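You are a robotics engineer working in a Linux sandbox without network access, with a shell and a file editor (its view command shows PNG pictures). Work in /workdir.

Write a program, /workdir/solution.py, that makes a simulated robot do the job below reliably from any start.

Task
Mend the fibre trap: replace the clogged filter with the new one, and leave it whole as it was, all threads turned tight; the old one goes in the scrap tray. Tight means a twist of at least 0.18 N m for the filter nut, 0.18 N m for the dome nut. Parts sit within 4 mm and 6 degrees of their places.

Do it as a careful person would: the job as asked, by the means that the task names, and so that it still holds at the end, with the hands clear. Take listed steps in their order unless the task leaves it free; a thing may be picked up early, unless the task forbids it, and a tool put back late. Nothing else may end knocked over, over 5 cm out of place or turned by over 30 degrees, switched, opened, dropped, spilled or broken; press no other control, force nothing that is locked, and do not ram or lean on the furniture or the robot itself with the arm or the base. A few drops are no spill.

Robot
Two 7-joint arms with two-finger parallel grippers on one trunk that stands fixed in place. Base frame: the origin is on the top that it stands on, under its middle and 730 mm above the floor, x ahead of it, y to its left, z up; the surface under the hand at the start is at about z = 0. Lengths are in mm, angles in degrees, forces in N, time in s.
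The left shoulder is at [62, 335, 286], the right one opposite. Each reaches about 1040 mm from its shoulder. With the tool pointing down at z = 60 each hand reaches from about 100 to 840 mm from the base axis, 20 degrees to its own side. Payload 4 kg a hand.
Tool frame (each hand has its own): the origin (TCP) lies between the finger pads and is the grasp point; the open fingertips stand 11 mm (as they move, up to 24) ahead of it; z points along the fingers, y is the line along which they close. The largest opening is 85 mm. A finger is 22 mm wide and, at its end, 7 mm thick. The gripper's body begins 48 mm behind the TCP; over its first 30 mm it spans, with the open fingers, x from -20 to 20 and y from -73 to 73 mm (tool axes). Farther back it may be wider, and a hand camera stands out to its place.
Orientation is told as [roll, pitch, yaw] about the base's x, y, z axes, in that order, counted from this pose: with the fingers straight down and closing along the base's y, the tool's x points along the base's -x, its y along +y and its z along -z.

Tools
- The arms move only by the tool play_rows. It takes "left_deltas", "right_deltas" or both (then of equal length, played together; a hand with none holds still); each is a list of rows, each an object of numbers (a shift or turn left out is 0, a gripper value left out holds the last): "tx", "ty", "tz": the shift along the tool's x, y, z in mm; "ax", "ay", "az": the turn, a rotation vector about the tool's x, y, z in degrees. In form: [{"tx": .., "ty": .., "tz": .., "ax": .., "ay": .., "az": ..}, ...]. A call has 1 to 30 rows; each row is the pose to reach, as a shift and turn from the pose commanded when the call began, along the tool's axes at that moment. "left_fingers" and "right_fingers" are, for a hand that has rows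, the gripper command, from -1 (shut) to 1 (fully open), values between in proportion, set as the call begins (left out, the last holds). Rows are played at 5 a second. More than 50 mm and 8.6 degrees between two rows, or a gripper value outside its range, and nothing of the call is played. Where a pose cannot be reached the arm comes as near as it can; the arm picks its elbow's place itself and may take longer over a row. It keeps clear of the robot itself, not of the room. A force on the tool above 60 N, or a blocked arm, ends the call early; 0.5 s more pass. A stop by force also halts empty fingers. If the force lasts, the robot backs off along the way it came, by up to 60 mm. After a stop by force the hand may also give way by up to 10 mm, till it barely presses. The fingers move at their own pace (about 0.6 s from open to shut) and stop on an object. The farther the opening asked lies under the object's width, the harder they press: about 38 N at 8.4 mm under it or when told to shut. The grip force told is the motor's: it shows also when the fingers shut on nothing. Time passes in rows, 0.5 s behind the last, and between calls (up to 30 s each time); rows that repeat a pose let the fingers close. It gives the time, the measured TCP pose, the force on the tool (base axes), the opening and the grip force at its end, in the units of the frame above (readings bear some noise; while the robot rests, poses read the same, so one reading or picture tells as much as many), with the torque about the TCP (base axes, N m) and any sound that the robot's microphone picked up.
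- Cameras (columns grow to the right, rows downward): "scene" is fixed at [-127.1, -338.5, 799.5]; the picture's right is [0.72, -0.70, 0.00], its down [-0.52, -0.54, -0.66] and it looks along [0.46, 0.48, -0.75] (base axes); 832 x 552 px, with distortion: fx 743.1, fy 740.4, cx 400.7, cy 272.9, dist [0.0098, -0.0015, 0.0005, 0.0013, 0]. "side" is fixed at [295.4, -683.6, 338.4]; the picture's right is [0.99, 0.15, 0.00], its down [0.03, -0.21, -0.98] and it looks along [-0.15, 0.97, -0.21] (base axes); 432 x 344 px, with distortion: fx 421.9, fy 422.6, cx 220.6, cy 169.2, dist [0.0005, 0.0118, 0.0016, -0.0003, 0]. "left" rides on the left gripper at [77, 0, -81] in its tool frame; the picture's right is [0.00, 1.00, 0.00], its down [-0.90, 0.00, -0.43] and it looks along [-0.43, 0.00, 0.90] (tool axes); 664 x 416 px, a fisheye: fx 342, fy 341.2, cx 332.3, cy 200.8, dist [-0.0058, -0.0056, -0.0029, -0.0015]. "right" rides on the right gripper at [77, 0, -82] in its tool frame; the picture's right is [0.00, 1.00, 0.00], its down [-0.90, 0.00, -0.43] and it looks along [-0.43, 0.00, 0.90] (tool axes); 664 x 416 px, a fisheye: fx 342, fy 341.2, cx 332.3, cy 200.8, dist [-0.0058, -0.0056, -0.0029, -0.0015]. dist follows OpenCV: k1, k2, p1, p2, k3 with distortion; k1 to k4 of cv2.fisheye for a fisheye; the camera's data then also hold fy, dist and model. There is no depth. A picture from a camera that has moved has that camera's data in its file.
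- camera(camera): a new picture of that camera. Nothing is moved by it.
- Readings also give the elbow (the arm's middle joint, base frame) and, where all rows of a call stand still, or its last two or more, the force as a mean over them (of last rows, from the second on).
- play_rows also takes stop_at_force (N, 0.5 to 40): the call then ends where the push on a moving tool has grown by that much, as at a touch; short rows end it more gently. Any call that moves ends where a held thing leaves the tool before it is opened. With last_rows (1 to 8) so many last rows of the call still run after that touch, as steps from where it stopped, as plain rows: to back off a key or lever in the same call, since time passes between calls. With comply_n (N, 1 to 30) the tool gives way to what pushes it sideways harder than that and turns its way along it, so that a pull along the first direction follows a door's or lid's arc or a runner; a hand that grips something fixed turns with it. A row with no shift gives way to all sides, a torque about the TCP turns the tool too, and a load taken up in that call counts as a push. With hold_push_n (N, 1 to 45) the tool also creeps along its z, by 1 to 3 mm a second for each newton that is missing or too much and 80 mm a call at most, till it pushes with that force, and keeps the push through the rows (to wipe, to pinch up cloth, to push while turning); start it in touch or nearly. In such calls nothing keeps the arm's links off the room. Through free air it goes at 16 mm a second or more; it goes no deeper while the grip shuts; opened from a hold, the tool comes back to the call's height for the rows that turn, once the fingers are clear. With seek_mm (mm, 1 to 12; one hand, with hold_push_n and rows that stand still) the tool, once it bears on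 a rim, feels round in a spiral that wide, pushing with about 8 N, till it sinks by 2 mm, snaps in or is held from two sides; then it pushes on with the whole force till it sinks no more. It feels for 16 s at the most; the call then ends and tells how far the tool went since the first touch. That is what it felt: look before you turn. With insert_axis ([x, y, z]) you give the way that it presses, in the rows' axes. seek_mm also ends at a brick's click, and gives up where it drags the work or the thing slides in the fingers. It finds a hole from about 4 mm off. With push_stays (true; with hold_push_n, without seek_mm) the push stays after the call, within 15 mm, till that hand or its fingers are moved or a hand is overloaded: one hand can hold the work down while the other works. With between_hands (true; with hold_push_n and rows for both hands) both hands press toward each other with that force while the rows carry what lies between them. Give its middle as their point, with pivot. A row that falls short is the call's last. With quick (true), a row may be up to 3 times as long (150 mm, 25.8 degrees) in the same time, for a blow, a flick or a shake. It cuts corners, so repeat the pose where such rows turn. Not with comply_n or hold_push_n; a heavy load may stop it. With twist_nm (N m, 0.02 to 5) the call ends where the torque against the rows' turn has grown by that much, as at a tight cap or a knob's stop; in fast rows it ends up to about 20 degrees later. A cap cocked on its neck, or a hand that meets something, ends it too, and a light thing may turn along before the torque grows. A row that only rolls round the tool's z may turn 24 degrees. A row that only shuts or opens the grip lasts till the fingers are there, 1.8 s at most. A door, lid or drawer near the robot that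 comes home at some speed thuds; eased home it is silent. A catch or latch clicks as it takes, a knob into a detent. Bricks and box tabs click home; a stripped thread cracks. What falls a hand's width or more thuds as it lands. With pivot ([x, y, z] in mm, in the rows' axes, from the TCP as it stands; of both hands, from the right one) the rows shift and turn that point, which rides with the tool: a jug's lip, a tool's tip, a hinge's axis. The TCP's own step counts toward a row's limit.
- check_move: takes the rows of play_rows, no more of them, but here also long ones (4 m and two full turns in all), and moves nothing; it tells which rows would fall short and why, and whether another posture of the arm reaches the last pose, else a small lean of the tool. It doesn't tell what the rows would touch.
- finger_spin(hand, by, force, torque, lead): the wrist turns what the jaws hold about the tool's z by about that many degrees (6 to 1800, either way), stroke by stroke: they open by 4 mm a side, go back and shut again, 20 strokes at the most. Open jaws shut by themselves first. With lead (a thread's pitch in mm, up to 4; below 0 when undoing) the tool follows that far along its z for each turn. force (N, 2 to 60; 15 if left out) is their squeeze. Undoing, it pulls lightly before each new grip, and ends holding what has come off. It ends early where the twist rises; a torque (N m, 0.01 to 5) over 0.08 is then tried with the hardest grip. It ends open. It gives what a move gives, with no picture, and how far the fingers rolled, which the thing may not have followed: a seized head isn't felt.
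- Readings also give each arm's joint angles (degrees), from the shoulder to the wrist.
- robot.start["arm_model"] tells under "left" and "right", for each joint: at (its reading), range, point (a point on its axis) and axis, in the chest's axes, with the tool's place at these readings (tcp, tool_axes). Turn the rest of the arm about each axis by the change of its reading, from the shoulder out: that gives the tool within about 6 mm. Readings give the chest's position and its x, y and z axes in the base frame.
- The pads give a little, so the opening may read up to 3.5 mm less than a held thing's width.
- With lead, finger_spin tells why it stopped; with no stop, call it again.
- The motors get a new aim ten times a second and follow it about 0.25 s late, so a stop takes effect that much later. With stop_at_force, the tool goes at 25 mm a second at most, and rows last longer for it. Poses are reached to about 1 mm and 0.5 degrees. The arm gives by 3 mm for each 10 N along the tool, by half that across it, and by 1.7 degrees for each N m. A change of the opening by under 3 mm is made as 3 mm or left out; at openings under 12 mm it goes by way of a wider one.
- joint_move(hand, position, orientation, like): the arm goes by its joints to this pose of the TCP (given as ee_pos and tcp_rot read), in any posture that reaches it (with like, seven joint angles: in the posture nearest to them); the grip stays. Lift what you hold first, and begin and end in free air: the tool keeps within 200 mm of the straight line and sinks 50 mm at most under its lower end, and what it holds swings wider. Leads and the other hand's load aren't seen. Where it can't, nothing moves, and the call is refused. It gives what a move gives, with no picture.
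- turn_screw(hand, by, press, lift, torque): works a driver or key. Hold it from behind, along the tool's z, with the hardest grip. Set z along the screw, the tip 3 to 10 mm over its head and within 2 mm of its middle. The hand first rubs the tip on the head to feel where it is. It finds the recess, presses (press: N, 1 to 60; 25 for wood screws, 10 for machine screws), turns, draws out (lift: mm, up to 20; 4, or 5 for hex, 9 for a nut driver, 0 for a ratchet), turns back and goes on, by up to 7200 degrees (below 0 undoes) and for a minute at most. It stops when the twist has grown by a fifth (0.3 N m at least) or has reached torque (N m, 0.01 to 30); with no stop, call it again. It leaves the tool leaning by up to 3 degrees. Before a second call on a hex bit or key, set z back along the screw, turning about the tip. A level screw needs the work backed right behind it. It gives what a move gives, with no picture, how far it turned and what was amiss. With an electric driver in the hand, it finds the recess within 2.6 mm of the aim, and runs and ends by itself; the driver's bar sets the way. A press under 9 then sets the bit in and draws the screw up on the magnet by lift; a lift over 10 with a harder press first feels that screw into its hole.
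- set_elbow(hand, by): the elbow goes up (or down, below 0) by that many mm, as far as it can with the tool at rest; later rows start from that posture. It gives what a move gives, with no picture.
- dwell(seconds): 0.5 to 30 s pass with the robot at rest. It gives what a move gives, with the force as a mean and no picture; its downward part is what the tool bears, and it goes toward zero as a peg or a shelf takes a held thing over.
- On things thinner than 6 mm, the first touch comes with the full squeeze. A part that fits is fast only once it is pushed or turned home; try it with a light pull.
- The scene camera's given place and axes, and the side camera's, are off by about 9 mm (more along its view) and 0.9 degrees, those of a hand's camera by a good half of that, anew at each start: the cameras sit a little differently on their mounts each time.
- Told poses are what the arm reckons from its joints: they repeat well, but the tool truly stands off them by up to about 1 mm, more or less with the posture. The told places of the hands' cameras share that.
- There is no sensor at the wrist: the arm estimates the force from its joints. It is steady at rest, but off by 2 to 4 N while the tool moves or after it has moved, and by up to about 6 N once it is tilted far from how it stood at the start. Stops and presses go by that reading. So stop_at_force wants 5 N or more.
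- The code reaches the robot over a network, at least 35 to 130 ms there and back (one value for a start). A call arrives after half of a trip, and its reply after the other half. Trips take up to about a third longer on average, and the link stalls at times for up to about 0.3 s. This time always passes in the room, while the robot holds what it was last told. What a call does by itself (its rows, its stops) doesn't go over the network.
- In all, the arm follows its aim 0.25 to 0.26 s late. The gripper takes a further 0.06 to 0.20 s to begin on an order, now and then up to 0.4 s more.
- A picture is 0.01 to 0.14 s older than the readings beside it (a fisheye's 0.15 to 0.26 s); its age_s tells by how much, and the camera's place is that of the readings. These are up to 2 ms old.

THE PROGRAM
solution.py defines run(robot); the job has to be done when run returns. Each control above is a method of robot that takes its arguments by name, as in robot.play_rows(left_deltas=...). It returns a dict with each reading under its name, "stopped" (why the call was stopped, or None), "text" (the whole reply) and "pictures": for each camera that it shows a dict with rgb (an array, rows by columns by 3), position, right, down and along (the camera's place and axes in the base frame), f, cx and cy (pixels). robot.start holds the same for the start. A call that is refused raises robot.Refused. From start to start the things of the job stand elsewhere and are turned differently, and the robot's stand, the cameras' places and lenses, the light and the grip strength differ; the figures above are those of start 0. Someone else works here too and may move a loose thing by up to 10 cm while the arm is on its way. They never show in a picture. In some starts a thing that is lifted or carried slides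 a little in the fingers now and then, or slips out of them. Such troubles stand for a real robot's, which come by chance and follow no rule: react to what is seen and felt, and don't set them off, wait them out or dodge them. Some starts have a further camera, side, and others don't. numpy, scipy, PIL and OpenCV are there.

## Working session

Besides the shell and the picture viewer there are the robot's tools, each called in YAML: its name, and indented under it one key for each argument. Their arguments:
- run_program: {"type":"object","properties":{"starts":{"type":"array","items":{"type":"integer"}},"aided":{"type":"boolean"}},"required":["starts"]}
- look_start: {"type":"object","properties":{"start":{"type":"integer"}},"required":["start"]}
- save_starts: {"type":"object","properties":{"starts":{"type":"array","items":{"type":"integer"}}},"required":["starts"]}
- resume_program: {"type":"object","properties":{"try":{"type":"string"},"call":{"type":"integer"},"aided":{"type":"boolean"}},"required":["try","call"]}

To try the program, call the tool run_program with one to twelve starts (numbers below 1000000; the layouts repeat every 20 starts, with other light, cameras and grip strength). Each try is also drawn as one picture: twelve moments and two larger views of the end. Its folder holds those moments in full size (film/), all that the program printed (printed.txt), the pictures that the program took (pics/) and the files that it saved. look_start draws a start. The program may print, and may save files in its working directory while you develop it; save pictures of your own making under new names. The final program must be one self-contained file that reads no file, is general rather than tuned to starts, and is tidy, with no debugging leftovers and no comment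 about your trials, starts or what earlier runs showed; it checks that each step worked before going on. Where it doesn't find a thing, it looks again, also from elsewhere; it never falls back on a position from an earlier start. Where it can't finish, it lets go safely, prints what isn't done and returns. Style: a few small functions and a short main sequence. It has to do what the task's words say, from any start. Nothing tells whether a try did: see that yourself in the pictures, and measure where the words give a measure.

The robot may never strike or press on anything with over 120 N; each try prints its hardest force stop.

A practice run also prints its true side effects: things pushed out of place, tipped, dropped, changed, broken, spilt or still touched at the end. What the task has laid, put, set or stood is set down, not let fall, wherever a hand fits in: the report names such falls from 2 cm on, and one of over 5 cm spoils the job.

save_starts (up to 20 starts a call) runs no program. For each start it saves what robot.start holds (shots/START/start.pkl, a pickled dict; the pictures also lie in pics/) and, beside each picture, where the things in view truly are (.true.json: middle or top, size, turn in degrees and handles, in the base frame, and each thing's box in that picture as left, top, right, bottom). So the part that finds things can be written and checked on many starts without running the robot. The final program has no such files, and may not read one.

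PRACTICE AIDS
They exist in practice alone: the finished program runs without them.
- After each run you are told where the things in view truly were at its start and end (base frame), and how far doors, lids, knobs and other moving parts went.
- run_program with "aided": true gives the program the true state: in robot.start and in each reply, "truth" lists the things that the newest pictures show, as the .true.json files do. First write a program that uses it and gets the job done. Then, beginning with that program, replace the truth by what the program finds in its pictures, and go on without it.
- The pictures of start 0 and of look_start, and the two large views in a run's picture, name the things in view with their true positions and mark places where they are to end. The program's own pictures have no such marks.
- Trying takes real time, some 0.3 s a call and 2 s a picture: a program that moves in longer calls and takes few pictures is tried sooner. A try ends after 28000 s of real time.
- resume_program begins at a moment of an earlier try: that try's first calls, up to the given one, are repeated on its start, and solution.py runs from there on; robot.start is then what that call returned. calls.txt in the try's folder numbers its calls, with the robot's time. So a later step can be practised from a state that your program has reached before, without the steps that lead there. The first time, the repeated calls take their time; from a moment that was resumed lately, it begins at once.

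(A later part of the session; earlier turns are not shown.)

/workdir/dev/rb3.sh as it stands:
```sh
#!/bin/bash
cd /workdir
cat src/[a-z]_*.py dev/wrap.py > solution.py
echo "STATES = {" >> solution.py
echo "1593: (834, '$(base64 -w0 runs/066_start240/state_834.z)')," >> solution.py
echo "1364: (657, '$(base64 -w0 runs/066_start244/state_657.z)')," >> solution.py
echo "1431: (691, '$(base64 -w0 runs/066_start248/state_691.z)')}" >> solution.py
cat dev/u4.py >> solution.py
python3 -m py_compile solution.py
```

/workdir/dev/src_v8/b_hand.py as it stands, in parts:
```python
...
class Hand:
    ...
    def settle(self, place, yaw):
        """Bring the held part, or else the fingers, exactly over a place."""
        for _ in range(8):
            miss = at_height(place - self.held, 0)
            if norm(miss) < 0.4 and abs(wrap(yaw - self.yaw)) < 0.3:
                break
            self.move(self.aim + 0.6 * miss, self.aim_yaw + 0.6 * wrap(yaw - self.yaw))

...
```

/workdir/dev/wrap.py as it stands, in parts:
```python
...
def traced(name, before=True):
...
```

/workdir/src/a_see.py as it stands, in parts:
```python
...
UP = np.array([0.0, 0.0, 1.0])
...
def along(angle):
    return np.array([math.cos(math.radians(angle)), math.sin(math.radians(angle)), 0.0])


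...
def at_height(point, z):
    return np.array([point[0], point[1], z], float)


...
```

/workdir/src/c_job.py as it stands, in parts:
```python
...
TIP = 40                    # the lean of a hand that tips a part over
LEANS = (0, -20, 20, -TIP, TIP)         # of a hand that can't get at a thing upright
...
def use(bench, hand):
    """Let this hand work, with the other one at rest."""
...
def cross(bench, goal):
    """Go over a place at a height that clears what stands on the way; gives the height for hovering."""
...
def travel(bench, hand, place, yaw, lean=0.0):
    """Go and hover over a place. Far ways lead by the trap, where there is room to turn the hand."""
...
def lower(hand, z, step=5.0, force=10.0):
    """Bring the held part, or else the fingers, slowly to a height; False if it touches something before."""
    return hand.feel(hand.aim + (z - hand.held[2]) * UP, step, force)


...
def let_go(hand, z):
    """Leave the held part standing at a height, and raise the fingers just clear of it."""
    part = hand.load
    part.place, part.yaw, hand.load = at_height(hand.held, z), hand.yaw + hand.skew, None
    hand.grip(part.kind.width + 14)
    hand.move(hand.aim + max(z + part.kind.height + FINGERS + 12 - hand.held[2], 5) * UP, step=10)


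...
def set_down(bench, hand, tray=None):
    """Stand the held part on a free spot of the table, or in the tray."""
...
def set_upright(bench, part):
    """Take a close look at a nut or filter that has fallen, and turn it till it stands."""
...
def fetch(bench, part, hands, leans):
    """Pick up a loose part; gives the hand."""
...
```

resume_program:
  try: "066_start244"
  call: 657
  aided: true

```text
start 244: the program ran to its end; ended at 1648 s after 158 calls; force stops 0; side effects: none; picture: runs/067_start244/film.png
truly, at the start (base frame, mm): new filter middle [97.0, -179.0, 34.0], turned -102.0 degrees; foam sleeve middle [237.0, -20.0, 51.0], turned -90.0 degrees; filter lid middle [237.0, -20.0, 92.0], turned -90.0 degrees; trap dome middle [237.0, -20.0, 106.0], turned -90.0 degrees; filter nut middle [237.0, -20.0, 105.0], turned -90.0 degrees; dome nut middle [237.0, 68.0, 63.0], turned -90.0 degrees; dome nut middle [237.0, -108.0, 63.0], turned -90.0 degrees; scrap tray top [265.0, 233.0, 4.0], turned -92.0 degrees; fibre trap leaflet middle [481.0, -76.0, 133.0], turned -98.0 degrees; scrap tray middle [265.0, 233.0, 15.0], turned -92.0 degrees; clamp bar middle [247.0, -377.0, 21.0], turned 0.0 degrees; clamp bar middle [247.0, -425.0, 21.0], turned 0.0 degrees; strip holder middle [247.0, -443.0, 9.0], turned -90.0 degrees; heating strip middle [247.0, -470.0, 19.0], turned 0.0 degrees; insulating bar middle [247.0, -512.0, 25.0], turned 0.0 degrees
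truly, at the end (base frame, mm): new filter middle [237.0, -21.0, 48.0], turned -127.0 degrees; foam sleeve middle [250.0, -202.0, 35.0], turned -74.0 degrees; filter lid middle [171.0, -214.0, 7.0], turned -11.0 degrees; trap dome middle [119.0, 161.0, 56.0], turned -105.0 degrees; filter nut middle [89.0, -157.0, 7.0], turned 65.0 degrees; dome nut middle [311.0, 131.0, 7.0], turned -8.0 degrees; dome nut middle [291.0, -251.0, 7.0], turned -116.0 degrees; clogged filter middle [267.0, 232.0, 38.0], turned -140.0 degrees; scrap tray top [265.0, 233.0, 4.0], turned -92.0 degrees; fibre trap leaflet middle [481.0, -76.0, 133.0], turned -98.0 degrees; scrap tray middle [265.0, 233.0, 15.0], turned -92.0 degrees; clamp bar middle [247.0, -377.0, 21.0], turned 0.0 degrees; clamp bar middle [247.0, -425.0, 21.0], turned 0.0 degrees; strip holder middle [247.0, -443.0, 9.0], turned -90.0 degrees
calls 157 t 1647.8 cpu 58
```

```bash
cd /workdir; f=$(ls -d runs/06*_start244 | tail -1); grep -v -E '^#.*(camera|x\[)|see (PLEATS|None)' $f/log.txt | cut -c1-200 | head -120
```

```text
      truth new filter [93.0, -79.0, 20.0] yaw 106.0 tilt 90 [-8.0, 49.0]
      truth foam sleeve [250.0, -200.0, 35.0] yaw -76.0 tilt 0 [0.0, 69.0]
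      truth filter lid [171.0, -214.0, 7.0] yaw -11.0 tilt 0 [0.0, 13.0]
      truth trap dome [119.0, 161.0, 56.0] yaw -105.0 tilt 0 [0.0, 111.0]
      truth filter nut [89.0, -157.0, 7.0] yaw 65.0 tilt 0 [0.0, 14.0]
      truth dome nut [311.0, 131.0, 7.0] yaw -8.0 tilt 0 [0.0, 14.0]
      truth dome nut [291.0, -251.0, 7.0] yaw -116.0 tilt 0 [0.0, 14.0]
      truth clogged filter [267.0, 232.0, 38.0] yaw -140.0 tilt 0 [4.0, 72.0]
      truth fibre trap leaflet [481.0, -76.0, 133.0] yaw -98.0 tilt 0 [0.0, 265.0]
      truth scrap tray [265.0, 233.0, 15.0] yaw -92.0 tilt 0 [0.0, 30.0]
      truth clamp bar [247.0, -377.0, 21.0] yaw 0.0 tilt 0 [18.0, 23.0]
      truth clamp bar [247.0, -425.0, 21.0] yaw 0.0 tilt 0 [18.0, 23.0]
   see NEW_FILTER find_lost r 3 [240.11 -19.65  14.  ] yaw -0.0 q 0.06 d [ 2.86 -0.19 -0.  ] err [147.11  59.35  22.  ] tyaw 106.0 tilt 90
   posture r 115 [220.41  -1.95   0.  ] q 0.32 top [0. 0. 1.] err [127.41  77.05   8.  ] tyaw 106.0 tilt 90
   posture r 115 [158.67 -49.82  -0.  ] q 0.37 top [0. 0. 1.] err [65.67 29.18  8.  ] tyaw 106.0 tilt 90
   posture r 115 [318.46  -1.52  -0.  ] q 0.33 top [0.98 0.21 0.  ] err [225.46  77.48   8.  ] tyaw 106.0 tilt 90
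   posture r 115 [273.68 -90.11  -0.  ] q 0.44 top [1. 0. 0.] err [180.68 -11.11   8.  ] tyaw 106.0 tilt 90
   posture r 115 [215.12  61.91  -0.  ] q 0.46 top [-0.99  0.1   0.  ] err [122.12 140.91   8.  ] tyaw 106.0 tilt 90
   posture r 115 [249.67  90.62  -0.  ] q 0.26 top [0.67 0.74 0.  ] err [156.67 169.62   8.  ] tyaw 106.0 tilt 90
   posture r 115 [296.75  22.91  -0.  ] q 0.34 top [-0.41  0.91  0.  ] err [203.75 101.91   8.  ] tyaw 106.0 tilt 90
<< locate . new filter [.] 115 0.55 = False cpu 4.0
>> search . new filter @2
   posture r 480 [268.94 235.62  -0.  ] q 0.83 top [0. 0. 1.] err [175.94 314.62   8.  ] tyaw 106.0 tilt 90
   posture r 480 [289.16 107.48   0.  ] q 0.47 top [0. 0. 1.] err [196.16 186.48   8.  ] tyaw 106.0 tilt 90
   posture r 480 [ 385.21 -186.45   -0.  ] q 0.40 top [-0.91  0.41  0.  ] err [ 292.21 -107.45    8.  ] tyaw 106.0 tilt 90
   posture r 480 [ 393.7  -144.59   -0.  ] q 0.40 top [-0.98  0.21  0.  ] err [300.7  -65.59   8.  ] tyaw 106.0 tilt 90
   posture r 480 [516.26  -5.41  -0.  ] q 0.32 top [0.1  0.99 0.  ] err [423.26  73.59   8.  ] tyaw 106.0 tilt 90
   posture r 480 [ 370.18 -238.4    -0.  ] q 0.42 top [0.41 0.91 0.  ] err [ 277.18 -159.4     8.  ] tyaw 106.0 tilt 90
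   posture r 480 [ 487.99 -132.13    0.  ] q 0.36 top [0.1  0.99 0.  ] err [394.99 -53.13   8.  ] tyaw 106.0 tilt 90
   posture r 480 [ 665.36 -119.51    0.  ] q 0.35 top [-0.1   0.99  0.  ] err [572.36 -40.51   8.  ] tyaw 106.0 tilt 90
<< locate . new filter [.] 480 0.60 = False cpu 7.3
   posture r 480 [267.62 234.85  -0.  ] q 0.51 top [0. 0. 1.] err [174.62 313.85   8.  ] tyaw 106.0 tilt 90
   posture r 480 [ 96.78 173.88  -0.  ] q 0.49 top [0. 0. 1.] err [  3.78 252.88   8.  ] tyaw 106.0 tilt 90
   posture r 480 [ 95.07 -78.84  -0.  ] q 0.72 top [0.95 0.31 0.  ] err [2.07 0.16 8.  ] tyaw 106.0 tilt 90
   posture r 480 [-118.55  -58.82   -0.  ] q 0.65 top [0.1  0.99 0.  ] err [-211.55   20.18    8.  ] tyaw 106.0 tilt 90
   posture r 480 [321.21 -17.37   0.  ] q 0.40 top [1. 0. 0.] err [228.21  61.63   8.  ] tyaw 106.0 tilt 90
   posture r 480 [   0.36 -109.65   -0.  ] q 0.38 top [-0.5   0.87  0.  ] err [-92.64 -30.65   8.  ] tyaw 106.0 tilt 90
   posture r 480 [   7.41 -123.93   -0.  ] q 0.42 top [-0.31  0.95  0.  ] err [-85.59 -44.93   8.  ] tyaw 106.0 tilt 90
   posture r 480 [ 188.88 -191.89   -0.  ] q 0.41 top [-0.98  0.21  0.  ] err [  95.88 -112.89    8.  ] tyaw 106.0 tilt 90
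<< locate . new filter [.] 480 0.60 = True cpu 7.0
== STEP refit new filter @671
>> refit . new filter @13
>> set_upright . new filter @13
>> approach . new filter [left right] @13
      truth strip holder [247.0, -443.0, 9.0] yaw -90.0 tilt 0 [0.0, 18.0]
<< go_to_best . new filter [[left [ 95.07 -78.84   0.  ] 105 -20]] = [left [ 95.07 -78.84   0.  ] 105] cpu 0.0
   see NEW_FILTER watch r 8 [100.81 -74.28  -0.  ] yaw -1.7 q 0.09 d [ 5.74  4.56 -0.  ] err [7.81 4.72 8.  ] tyaw 106.0 tilt 90
   posture r 115 [ -6.84 -26.19   0.  ] q 0.42 top [0. 0. 1.] err [-99.84  52.81   8.  ] tyaw 106.0 tilt 90
   posture r 115 [ 29.35 -19.95   0.  ] q 0.35 top [0. 0. 1.] err [-63.65  59.05   8.  ] tyaw 106.0 tilt 90
   posture r 115 [ 93.88 -80.39  -0.  ] q 0.71 top [0.95 0.31 0.  ] err [ 0.88 -1.39  8.  ] tyaw 106.0 tilt 90
   posture r 115 [ 96.88 -90.02  -0.  ] q 0.49 top [0.91 0.41 0.  ] err [  3.88 -11.02   8.  ] tyaw 106.0 tilt 90
   posture r 115 [ 90.14 -72.72  -0.  ] q 0.51 top [0.95 0.31 0.  ] err [-2.86  6.28  8.  ] tyaw 106.0 tilt 90
   posture r 115 [  3.18 -32.37  -0.  ] q 0.35 top [1. 0. 0.] err [-89.82  46.63   8.  ] tyaw 106.0 tilt 90
<< locate . new filter [.] 115 0.65 = True cpu 3.5
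   see DOME_NUT watch r 8 [ 291. -259.    0.] yaw 0.0 q 0.00 d [ 0. -8.  0.] err [ 0. -8.  0.] tyaw -116.0 tilt 0
   see DOME_NUT locate r 115 [ 291. -366.    0.] yaw 0.0 q 0.00 d [   0. -115.    0.] err [   0. -115.    0.] tyaw -116.0 tilt 0
   see DOME_NUT locate r 115 [ 270. -364.    0.] yaw 0.0 q 0.00 d [ -21. -113.    0.] err [ -21. -113.    0.] tyaw -116.0 tilt 0
<< locate . right dome nut [.] 115 0.65 = False cpu 0.0
   see DOME watch r 8 [119.32 162.     0.  ] yaw -13.6 q 0.30 d [0.32 1.   0.  ] err [0.32 1.   0.  ] tyaw -105.0 tilt 0
   see DOME locate r 115 [119.53 161.8   -0.  ] yaw -105.1 q 0.58 d [ 0.53  0.8  -0.  ] err [ 0.53  0.8  -0.  ] tyaw -105.0 tilt 0
   see DOME locate r 115 [ 26.88 205.     0.  ] yaw -68.4 q 0.31 d [-92.12  44.     0.  ] err [-92.12  44.     0.  ] tyaw -105.0 tilt 0
<< locate . dome [.] 115 0.65 = False cpu 3.6
   see FILTER_NUT watch r 8 [  89. -165.    0.] yaw 0.0 q -0.00 d [ 0. -8.  0.] err [ 0. -8.  0.] tyaw 65.0 tilt 0
   see FILTER_NUT locate r 115 [  89. -272.    0.] yaw 0.0 q -0.00 d [   0. -115.    0.] err [   0. -115.    0.] tyaw 65.0 tilt 0
   see FILTER_NUT locate r 115 [  68. -270.    0.] yaw 0.0 q -0.00 d [ -21. -113.    0.] err [ -21. -113.    0.] tyaw 65.0 tilt 0
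<< locate . filter nut [.] 115 0.65 = False cpu 0.1
   see LID watch r 8 [ 171. -222.    0.] yaw 0.0 q 0.00 d [ 0. -8.  0.] err [ 0. -8.  0.] tyaw -11.0 tilt 0
   see LID locate r 115 [ 154.56 -102.9     0.  ] yaw 0.0 q 0.08 d [-16.44 111.1    0.  ] err [-16.44 111.1    0.  ] tyaw -11.0 tilt 0
   see LID locate r 115 [ 111.67 -152.59    0.  ] yaw -0.0 q 0.06 d [-59.33  61.41   0.  ] err [-59.33  61.41   0.  ] tyaw -11.0 tilt 0
<< locate . lid [.] 115 0.65 = False cpu 0.0
   see SLEEVE watch r 8 [ 250. -208.    0.] yaw 0.0 q 0.00 d [ 0. -8.  0.] err [ 0. -8.  0.] tyaw -76.0 tilt 0
   see SLEEVE locate r 115 [ 338.32 -130.3     0.  ] yaw 0.0 q 0.00 d [88.32 69.7   0.  ] err [88.32 69.7   0.  ] tyaw -76.0 tilt 0
   see SLEEVE locate r 115 [ 354.09 -149.3     0.  ] yaw -0.0 q 0.00 d [104.09  50.7    0.  ] err [104.09  50.7    0.  ] tyaw -76.0 tilt 0
<< locate . sleeve [.] 115 0.65 = False cpu 0.0
<< watch . left = False cpu 7.4
   posture r 115 [ 31.05 -19.57  -0.  ] q 0.34 top [0. 0. 1.] err [-61.95  59.43   8.  ] tyaw 106.0 tilt 90
   posture r 115 [ -7.13 -26.65  -0.  ] q 0.40 top [0. 0. 1.] err [-100.13   52.35    8.  ] tyaw 106.0 tilt 90
   posture r 115 [ 91.59 -80.51   0.  ] q 0.72 top [0.95 0.31 0.  ] err [-1.41 -1.51  8.  ] tyaw 106.0 tilt 90
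   posture r 115 [ 94.6  -92.65  -0.  ] q 0.47 top [0.98 0.21 0.  ] err [  1.6  -13.65   8.  ] tyaw 106.0 tilt 90
   posture r 115 [ 94.82 -75.13  -0.  ] q 0.55 top [0.99 0.1  0.  ] err [1.82 3.87 8.  ] tyaw 106.0 tilt 90
   posture r 115 [65.2   8.27  0.  ] q 0.29 top [0.98 0.21 0.  ] err [-27.8   87.27   8.  ] tyaw 106.0 tilt 90
   posture r 115 [  2.83 -31.9   -0.  ] q 0.36 top [1. 0. 0.] err [-90.17  47.1    8.  ] tyaw 106.0 tilt 90
<< locate . new filter [.] 115 = True cpu 4.2
<< approach = left cpu 11.8
      truth heating strip [247.0, -470.0, 19.0] yaw 0.0 tilt 0 [18.0, 20.0]
   posture r 8 [ 85.55 -75.86   0.  ] q 0.07 top [0. 0. 1.] err [-7.45  3.14  8.  ] tyaw 106.0 tilt 90
   posture r 8 [ 93.75 -80.92   0.  ] q 0.74 top [0.95 0.31 0.  ] err [ 0.75 -1.92  8.  ] tyaw 106.0 tilt 90
>> stand_up . new filter @27
>> pinch . new filter [ 18. 198.] [0] @27
<< go_to_best . new filter [[left [102.96 -77.02   0.  ] 18.00 0]] = [left [102.96 -77.02   0.  ] 18.00] cpu 0.0
      truth new filter [93.0, -81.0, 20.0] yaw 108.0 tilt 90 [-8.0, 49.0]
<< pinch = left cpu 0.1
      truth new filter [93.0, -81.0, 206.0] yaw 108.0 tilt 90 [177.0, 235.0]
      truth new filter [237.0, -21.0, 207.0] yaw 108.0 tilt 90 [179.0, 236.0]
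      truth new filter [237.0, -21.0, 208.0] yaw 150.0 tilt 90 [179.0, 237.0]
      truth new filter [210.0, -270.0, 207.0] yaw 150.0 tilt 90 [178.0, 236.0]
      truth insulating bar [247.0, -512.0, 25.0] yaw 0.0 tilt 0 [18.0, 32.0]
<< go_to_best . new filter [[left [ 210. -270.    0.] 60 0]] = [left [ 210. -270.    0.] 60] cpu 0.0
>> touch_down . left [ 210. -270.    0.] 60 @61
      truth new filter [210.0, -270.0, 107.0] yaw 150.0 tilt 90 [79.0, 136.0]
      truth strip cover [362.0, -685.0, 56.0] yaw -90.0 tilt 0 [50.0, 62.0]
      truth new filter [210.0, -270.0, 83.0] yaw 150.0 tilt 90 [54.0, 112.0]
      truth new filter [209.0, -271.0, 54.0] yaw 150.0 tilt 90 [25.0, 83.0]
      truth new filter [210.0, -271.0, 24.0] yaw 150.0 tilt 90 [-5.0, 52.0]
      truth cover block [362.0, -685.0, 25.0] yaw -90.0 tilt 0 [0.0, 50.0]
      | stopped in row 7 (left hand): the force on the tool changed by as much as was asked; the commanded pose now lies on the row's line, as far along as the tool got
      truth new filter [210.0, -271.0, 20.0] yaw 150.0 tilt 90 [-8.0, 49.0]
      truth foam sleeve [250.0, -201.0, 33.0] yaw -76.0 tilt 0 [-1.0, 68.0]
      truth new filter [209.0, -271.0, 21.0] yaw 149.0 tilt 90 [-8.0, 50.0]
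      truth foam sleeve [248.0, -202.0, 33.0] yaw -76.0 tilt 0 [-2.0, 68.0]
>> lay_down . left -40 @70
      | left hand would fall short: row 8 (row 8: the arm would meet the other arm; short by 41.0 mm and 0.0 degrees; no clear posture reaches the last pose from here; it does with the tool turned by 
      truth new filter [208.0, -271.0, 20.0] yaw 150.0 tilt 90 [-8.0, 49.0]
      truth foam sleeve [249.0, -202.0, 33.0] yaw -75.0 tilt 1 [-2.0, 69.0]
      truth new filter [208.0, -271.0, 21.0] yaw 150.0 tilt 90 [-8.0, 49.0]
      truth foam sleeve [249.0, -202.0, 33.0] yaw -75.0 tilt 0 [-2.0, 68.0]
      truth new filter [209.0, -272.0, 201.0] yaw 148.0 tilt 91 [172.0, 230.0]
      truth foam sleeve [250.0, -202.0, 35.0] yaw -74.0 tilt 0 [0.0, 69.0]
      truth new filter [236.0, -21.0, 202.0] yaw 148.0 tilt 91 [172.0, 231.0]
      truth new filter [230.0, -8.0, 213.0] yaw -83.0 tilt 11 [174.0, 252.0]
```

```bash
cd /workdir; cp dev/u4.py dev/u4_old.py; cat > dev/u4.py <<'E'
for n in ('pinch', 'draw_out', 'stand_up', 'touch_down'): traced(n)
def put(bench, part, hands, leans, place, yaw):
    hand = fetch(bench, part, hands, leans)
    travel(bench, hand, place, yaw, hand.lean)
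    hand.settle(place, yaw)
    lower(hand, place[2] + 20); lower(hand, place[2] - 3, 1.5, 7)
    let_go(hand, place[2])
    cross(bench, bench.centre)
def shift(bench, part):
    if part.top is not None: set_upright(bench, part)
    hand = fetch(bench, part, bench.hands, LEANS)
    set_down(bench, hand)
def attempt(bench, step, *part, _a=attempt):
    global STATE
    if step.__name__ == 'refit':
        STATE = None
        f, nut = bench.new_filter, bench.covers[3]
        f.place, f.top = np.array([93., -79, 0]), along(15)
        bench.hand.aim = bench.hand.pos
        put(bench, nut, bench.hands, [0], at_height(bench.centre + [33, 93, 0], 6), 180)
        nut.top, nut.place = UP, at_height(nut.place, 0)
        _a(bench, shift, nut)
        set_upright(bench, f)
        put(bench, f, bench.hands[1:], [-TIP], np.array([2., -241, 0]), 270)
        use(bench, bench.hands[0])
        _a(bench, refit, f)
        raise SystemError
    return _a(bench, step, *part)
def run(robot, _r=run):
    global STATE, BASE
    call, z = STATES[min(STATES, key=lambda t: abs(t - robot.start['t']))]
    STATE, BASE = pickle.loads(zlib.decompress(base64.b64decode(z))), call + 1
    _r(robot)
E
dev/rb3.sh
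```

```text
(no output)
```

resume_program:
  try: "066_start244"
  call: 657
  aided: true

```text
start 244: the program ran to its end; ended at 2140 s after 475 calls; force stops 0; side effects: none; picture: runs/068_start244/film.png
truly, at the start (base frame, mm): new filter middle [97.0, -179.0, 34.0], turned -102.0 degrees; foam sleeve middle [237.0, -20.0, 51.0], turned -90.0 degrees; filter lid middle [237.0, -20.0, 92.0], turned -90.0 degrees; trap dome middle [237.0, -20.0, 106.0], turned -90.0 degrees; filter nut middle [237.0, -20.0, 105.0], turned -90.0 degrees; dome nut middle [237.0, 68.0, 63.0], turned -90.0 degrees; dome nut middle [237.0, -108.0, 63.0], turned -90.0 degrees; scrap tray top [265.0, 233.0, 4.0], turned -92.0 degrees; fibre trap leaflet middle [481.0, -76.0, 133.0], turned -98.0 degrees; scrap tray middle [265.0, 233.0, 15.0], turned -92.0 degrees; clamp bar middle [247.0, -377.0, 21.0], turned 0.0 degrees; clamp bar middle [247.0, -425.0, 21.0], turned 0.0 degrees; strip holder middle [247.0, -443.0, 9.0], turned -90.0 degrees; heating strip middle [247.0, -470.0, 19.0], turned 0.0 degrees; insulating bar middle [247.0, -512.0, 25.0], turned 0.0 degrees
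truly, at the end (base frame, mm): new filter middle [238.0, -20.0, 48.0], turned -145.0 degrees; foam sleeve middle [249.0, -187.0, 35.0], turned -74.0 degrees; filter lid middle [171.0, -214.0, 7.0], turned -11.0 degrees; trap dome middle [119.0, 161.0, 56.0], turned -105.0 degrees; filter nut middle [299.0, -190.0, 7.0], turned -83.0 degrees; dome nut middle [311.0, 131.0, 7.0], turned -8.0 degrees; dome nut middle [291.0, -251.0, 7.0], turned -116.0 degrees; clogged filter middle [267.0, 232.0, 38.0], turned -140.0 degrees; scrap tray top [265.0, 233.0, 4.0], turned -92.0 degrees; fibre trap leaflet middle [481.0, -76.0, 133.0], turned -98.0 degrees; scrap tray middle [265.0, 233.0, 15.0], turned -92.0 degrees; clamp bar middle [247.0, -377.0, 21.0], turned 0.0 degrees; clamp bar middle [247.0, -425.0, 21.0], turned 0.0 degrees; strip holder middle [247.0, -443.0, 9.0], turned -90.0 degrees
shift: the filter nut is not where it should be
shift: the filter nut is not where it should be
shift: the filter nut is not where it should be
shift: the filter nut is not where it should be
shift: the filter nut is not where it should be
shift: the filter nut is not where it should be
shift: the filter nut is not where it should be
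shift: the filter nut is not where it should be
refit: the new filter is not where it should be
calls 474 t 2139.5 cpu 66
```

```bash
cd /workdir; f=$(ls -d runs/06*_start244 | tail -1); grep -E '^(>>|!!|==|<< go|Trace|  File)|truth (new filter|filter nut|foam|filter lid|dome nut|trap dome)|\|' $f/log.txt | cut -c1-150 | head -170
```

```text
      truth new filter [93.0, -79.0, 20.0] yaw 106.0 tilt 90 [-8.0, 49.0]
      truth foam sleeve [250.0, -200.0, 35.0] yaw -76.0 tilt 0 [0.0, 69.0]
      truth filter lid [171.0, -214.0, 7.0] yaw -11.0 tilt 0 [0.0, 13.0]
      truth trap dome [119.0, 161.0, 56.0] yaw -105.0 tilt 0 [0.0, 111.0]
      truth filter nut [89.0, -157.0, 7.0] yaw 65.0 tilt 0 [0.0, 14.0]
      truth dome nut [311.0, 131.0, 7.0] yaw -8.0 tilt 0 [0.0, 14.0]
      truth dome nut [291.0, -251.0, 7.0] yaw -116.0 tilt 0 [0.0, 14.0]
>> approach . filter nut [left right] [0] @0
<< go_to_best . filter nut [[left [  89. -157.    0.] 90 0]] = [left [  89. -157.    0.] 90] cpu 0.0
>> straddle left filter nut @8
>> lift left filter nut @16
      truth filter nut [89.0, -157.0, 32.0] yaw 66.0 tilt 0 [25.0, 39.0]
      truth filter nut [89.0, -158.0, 193.0] yaw 66.0 tilt 0 [186.0, 200.0]
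      truth filter nut [238.0, -20.0, 194.0] yaw 66.0 tilt 0 [187.0, 201.0]
      truth filter nut [238.0, -20.0, 193.0] yaw 155.0 tilt 0 [186.0, 201.0]
      truth filter nut [270.0, 73.0, 196.0] yaw 157.0 tilt 0 [189.0, 203.0]
      truth filter nut [271.0, 73.0, 194.0] yaw 157.0 tilt 0 [187.0, 202.0]
      truth filter nut [271.0, 73.0, 195.0] yaw 157.0 tilt 0 [188.0, 202.0]
      truth filter nut [272.0, 74.0, 195.0] yaw 157.0 tilt 0 [187.0, 202.0]
      truth filter nut [273.0, 73.0, 195.0] yaw 157.0 tilt 0 [187.0, 202.0]
      truth filter nut [272.0, 73.0, 97.0] yaw 157.0 tilt 0 [90.0, 104.0]
      truth filter nut [271.0, 74.0, 33.0] yaw 157.0 tilt 0 [26.0, 40.0]
      truth filter nut [271.0, 74.0, 13.0] yaw 157.0 tilt 0 [6.0, 20.0]
== STEP shift filter nut @697
>> set_upright . filter nut @39
>> approach . filter nut [left right] @39
<< go_to_best . filter nut [[right [270.62  73.7    6.  ] 225 0]] = [right [270.62  73.7    6.  ] 225] cpu 0.0
>> approach . filter nut [left right] [0] @56
<< go_to_best . filter nut [[right [272.39  73.4    6.  ] 225 0]] = [right [272.39  73.4    6.  ] 225] cpu 0.0
>> straddle right filter nut @63
      truth filter nut [272.0, 73.0, 13.0] yaw 157.0 tilt 1 [6.0, 20.0]
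>> lift right filter nut @70
      truth filter nut [272.0, 73.0, 38.0] yaw 157.0 tilt 1 [31.0, 45.0]
      truth filter nut [272.0, 73.0, 37.0] yaw 157.0 tilt 1 [30.0, 45.0]
>> set_down . right @73
      truth filter nut [272.0, 72.0, 195.0] yaw 157.0 tilt 1 [187.0, 202.0]
      truth filter nut [237.0, -21.0, 193.0] yaw 157.0 tilt 1 [186.0, 200.0]
      truth filter nut [238.0, -20.0, 192.0] yaw -83.0 tilt 1 [185.0, 199.0]
      truth filter nut [301.0, -190.0, 193.0] yaw -83.0 tilt 1 [185.0, 200.0]
      truth filter nut [300.0, -190.0, 194.0] yaw -83.0 tilt 1 [186.0, 201.0]
<< go_to_best . filter nut [[right [ 300. -190.    0.] 345 0]] = [right [ 300. -190.    0.] 345] cpu 0.0
      truth filter nut [300.0, -190.0, 193.0] yaw -83.0 tilt 1 [186.0, 201.0]
      truth filter nut [299.0, -188.0, 193.0] yaw -83.0 tilt 1 [186.0, 201.0]
      truth filter nut [299.0, -189.0, 95.0] yaw -83.0 tilt 1 [88.0, 103.0]
      truth filter nut [300.0, -190.0, 27.0] yaw -83.0 tilt 1 [20.0, 35.0]
      | stopped in row 16 (right hand): the force on the tool changed by as much as was asked; the commanded pose now lies on the row's line, as far a
      truth filter nut [299.0, -190.0, 7.0] yaw -83.0 tilt 0 [0.0, 14.0]
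!! set_down the filter nut is not where it should be @91
>> recover . @91
>> approach . filter nut [left right] [0] @93
<< go_to_best . filter nut [[left [ 300.09 -191.33    0.  ] 0 0]] = [left [ 300.09 -191.33    0.  ] 0] cpu 0.0
>> straddle left filter nut @106
!! straddle the filter nut is not where it should be @111
>> recover . @111
>> approach . filter nut [left right] [0] @113
<< go_to_best . filter nut [[left [ 299.8  -189.57    0.  ] 0 0]] = [left [ 299.8  -189.57    0.  ] 0] cpu 0.0
>> straddle left filter nut @119
!! straddle the filter nut is not where it should be @124
>> recover . @124
>> approach . filter nut [left right] [0] @126
<< go_to_best . filter nut [[left [ 299.84 -189.68    0.  ] 0 0]] = [left [ 299.84 -189.68    0.  ] 0] cpu 0.0
>> straddle left filter nut @132
!! straddle the filter nut is not where it should be @137
>> recover . @137
>> approach . filter nut [left right] [0] @139
<< go_to_best . filter nut [[left [ 299.34 -189.67    0.  ] 15 0]] = [left [ 299.34 -189.67    0.  ] 15] cpu 0.0
>> straddle left filter nut @148
!! straddle the filter nut is not where it should be @153
>> recover . @153
>> approach . filter nut [left right] [0] @155
<< go_to_best . filter nut [[left [ 299.86 -189.53    0.  ] 0 0]] = [left [ 299.86 -189.53    0.  ] 0] cpu 0.0
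>> straddle left filter nut @164
!! straddle the filter nut is not where it should be @169
>> recover . @169
>> approach . filter nut [left right] [0] @171
<< go_to_best . filter nut [[left [ 299.43 -189.78    0.  ] 0 0]] = [left [ 299.43 -189.78    0.  ] 0] cpu 0.0
>> straddle left filter nut @177
!! straddle the filter nut is not where it should be @182
>> recover . @182
>> approach . filter nut [left right] [0] @184
<< go_to_best . filter nut [[left [ 299.49 -189.5     0.  ] 15 0]] = [left [ 299.49 -189.5     0.  ] 15] cpu 0.0
>> straddle left filter nut @193
!! straddle the filter nut is not where it should be @198
>> set_upright . new filter @198
>> approach . new filter [left right] @198
<< go_to_best . new filter [[left [ 94.39 -76.18   0.  ] 120 -20]] = [left [ 94.39 -76.18   0.  ] 120] cpu 0.0
>> stand_up . new filter @212
>> pinch . new filter [ 18. 198.] [0] @212
<< go_to_best . new filter [[left [102.82 -76.84  -0.  ] 18.00 0]] = [left [102.82 -76.84  -0.  ] 18.00] cpu 0.0
      truth new filter [94.0, -81.0, 20.0] yaw 108.0 tilt 90 [-8.0, 49.0]
      | left hand would fall short: row 7, 8 (row 7: the arm would meet the other arm; short by 29.0 mm and 0.0 degrees; no clear posture reaches the 
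      | left hand would fall short: row 7, 8 (row 7: the arm would meet the other arm; short by 29.0 mm and 0.0 degrees; no clear posture reaches the 
      | left hand would fall short: row 7, 8 (row 7: the arm would meet the other arm; short by 17.0 mm and 0.0 degrees; no clear posture reaches the 
      truth new filter [93.0, -81.0, 213.0] yaw 109.0 tilt 90 [184.0, 242.0]
      truth new filter [238.0, -20.0, 211.0] yaw 109.0 tilt 90 [182.0, 240.0]
      truth new filter [238.0, -20.0, 216.0] yaw -163.0 tilt 89 [186.0, 245.0]
      truth new filter [240.0, -271.0, 217.0] yaw -163.0 tilt 89 [188.0, 246.0]
      truth new filter [240.0, -270.0, 217.0] yaw -163.0 tilt 89 [188.0, 246.0]
<< go_to_best . new filter [[left [  90. -200.    0.] 75 0]] = [left [ 240. -270.    0.] 105] cpu 0.0
>> touch_down . left [ 240. -270.    0.] 105 @239
      truth new filter [240.0, -270.0, 217.0] yaw -162.0 tilt 89 [187.0, 246.0]
      truth new filter [240.0, -271.0, 216.0] yaw -163.0 tilt 89 [187.0, 245.0]
      truth new filter [240.0, -270.0, 216.0] yaw -162.0 tilt 89 [187.0, 246.0]
      truth new filter [241.0, -271.0, 217.0] yaw -163.0 tilt 89 [187.0, 246.0]
      truth new filter [240.0, -270.0, 216.0] yaw -163.0 tilt 89 [187.0, 246.0]
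      truth new filter [240.0, -270.0, 116.0] yaw -163.0 tilt 89 [87.0, 146.0]
      truth new filter [241.0, -271.0, 92.0] yaw -163.0 tilt 89 [63.0, 122.0]
      truth new filter [241.0, -271.0, 62.0] yaw -163.0 tilt 89 [33.0, 92.0]
      truth new filter [241.0, -271.0, 33.0] yaw -163.0 tilt 89 [3.0, 62.0]
      | stopped in row 10 (left hand): the force on the tool changed by as much as was asked; the commanded pose now lies on the row's line, as far al
      truth new filter [240.0, -271.0, 24.0] yaw -163.0 tilt 89 [-5.0, 53.0]
      truth new filter [240.0, -271.0, 20.0] yaw -165.0 tilt 90 [-8.0, 49.0]
      truth foam sleeve [247.0, -190.0, 33.0] yaw -76.0 tilt 0 [-1.0, 68.0]
      truth new filter [240.0, -271.0, 21.0] yaw -165.0 tilt 90 [-8.0, 49.0]
      truth foam sleeve [247.0, -190.0, 33.0] yaw -75.0 tilt 0 [-2.0, 67.0]
>> lay_down . left -40 @255
      | left hand would fall short: row 8 (row 8: the arm would meet the other arm; short by 48.0 mm and 0.0 degrees; no clear posture reaches the las
      truth foam sleeve [247.0, -191.0, 33.0] yaw -75.0 tilt 0 [-2.0, 67.0]
      truth new filter [240.0, -270.0, 200.0] yaw -165.0 tilt 90 [171.0, 229.0]
      truth foam sleeve [249.0, -187.0, 35.0] yaw -74.0 tilt 0 [0.0, 69.0]
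      truth new filter [274.0, -69.0, 200.0] yaw -166.0 tilt 90 [171.0, 229.0]
      truth new filter [267.0, -55.0, 212.0] yaw -83.0 tilt 10 [173.0, 250.0]
      truth new filter [93.0, -99.0, 212.0] yaw -83.0 tilt 10 [173.0, 250.0]
      truth new filter [93.0, -97.0, 212.0] yaw -83.0 tilt 10 [173.0, 250.0]
<< go_to_best . new filter [[left [ 100. -100.    0.] 105 -40]] = [left [ 100. -110.    0.] 120] cpu 0.0
>> touch_down . left [ 100. -110.    0.] 120 @264
      truth new filter [104.0, -115.0, 212.0] yaw -83.0 tilt 10 [173.0, 250.0]
      truth new filter [107.0, -123.0, 212.0] yaw -83.0 tilt 10 [173.0, 250.0]
      truth new filter [109.0, -126.0, 212.0] yaw -83.0 tilt 10 [174.0, 251.0]
      truth new filter [110.0, -127.0, 212.0] yaw -83.0 tilt 10 [174.0, 251.0]
      truth new filter [110.0, -129.0, 212.0] yaw -83.0 tilt 10 [173.0, 250.0]
      truth new filter [110.0, -128.0, 212.0] yaw -83.0 tilt 10 [173.0, 250.0]
      truth new filter [110.0, -128.0, 113.0] yaw -82.0 tilt 10 [75.0, 152.0]
      truth new filter [110.0, -128.0, 65.0] yaw -82.0 tilt 10 [27.0, 104.0]
      truth new filter [109.0, -128.0, 37.0] yaw -82.0 tilt 10 [-1.0, 76.0]
      | stopped in row 4 (left hand): the force on the tool changed by as much as was asked; the commanded pose now lies on the row's line, as far alo
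      truth new filter [110.0, -128.0, 37.0] yaw -82.0 tilt 10 [-1.0, 76.0]
      truth new filter [115.0, -136.0, 34.0] yaw -82.0 tilt 0 [0.0, 68.0]
>> approach . new filter [left right] @278
<< go_to_best . new filter [[left [  99.71 -110.27    0.  ] 135 0]] = [left [  99.71 -110.27    0.  ] 135] cpu 0.0
<< go_to_best . new filter [[left [ 115.16 -136.08   -0.  ] 150 0]] = [left [ 115.16 -136.08   -0.  ] 150] cpu 0.0
>> approach . new filter [right] [-40] @300
<< go_to_best . new filter [[right [ 114.34 -136.17   -0.  ] 270 -40]] = [right [ 114.34 -136.17   -0.  ] 270] cpu 0.0
>> straddle right new filter @314
      truth new filter [116.0, -136.0, 34.0] yaw -82.0 tilt 1 [0.0, 68.0]
>> lift right new filter @330
      truth new filter [116.0, -136.0, 59.0] yaw -82.0 tilt 1 [25.0, 94.0]
      truth new filter [116.0, -136.0, 59.0] yaw -81.0 tilt 1 [25.0, 93.0]
      truth new filter [115.0, -136.0, 186.0] yaw -82.0 tilt 1 [152.0, 220.0]
      truth new filter [238.0, -35.0, 186.0] yaw -81.0 tilt 1 [152.0, 221.0]
      truth new filter [2.0, -256.0, 186.0] yaw -81.0 tilt 1 [152.0, 220.0]
      truth new filter [2.0, -257.0, 186.0] yaw -81.0 tilt 1 [152.0, 220.0]
      truth new filter [2.0, -246.0, 186.0] yaw -81.0 tilt 1 [152.0, 220.0]
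      truth new filter [2.0, -242.0, 186.0] yaw -81.0 tilt 1 [152.0, 221.0]
      truth new filter [1.0, -241.0, 186.0] yaw -81.0 tilt 1 [152.0, 221.0]
      truth new filter [2.0, -240.0, 186.0] yaw -81.0 tilt 1 [152.0, 220.0]
      truth new filter [2.0, -239.0, 187.0] yaw -81.0 tilt 1 [153.0, 221.0]
      truth new filter [2.0, -240.0, 88.0] yaw -81.0 tilt 1 [54.0, 122.0]
      truth new filter [2.0, -237.0, 54.0] yaw -81.0 tilt 1 [20.0, 88.0]
      | stopped in row 16 (right hand): the force on the tool changed by as much as was asked; the commanded pose now lies on the row's line, as far a
      truth new filter [2.0, -237.0, 34.0] yaw -81.0 tilt 1 [0.0, 68.0]
      truth new filter [1.0, -237.0, 34.0] yaw -81.0 tilt 0 [0.0, 68.0]
== STEP refit new filter @1011
>> refit . new filter @353
>> approach . new filter [left right] [0] @353
<< go_to_best . new filter [[right [   2.15 -239.52    0.  ] 270 -40]] = [right [   2.15 -239.52    0.  ] 270] cpu 0.0
>> straddle right new filter @366
      truth new filter [2.0, -237.0, 34.0] yaw -81.0 tilt 0 [0.0, 68.0]
>> lift right new filter @374
      truth new filter [1.0, -237.0, 60.0] yaw -81.0 tilt 0 [25.0, 94.0]
```

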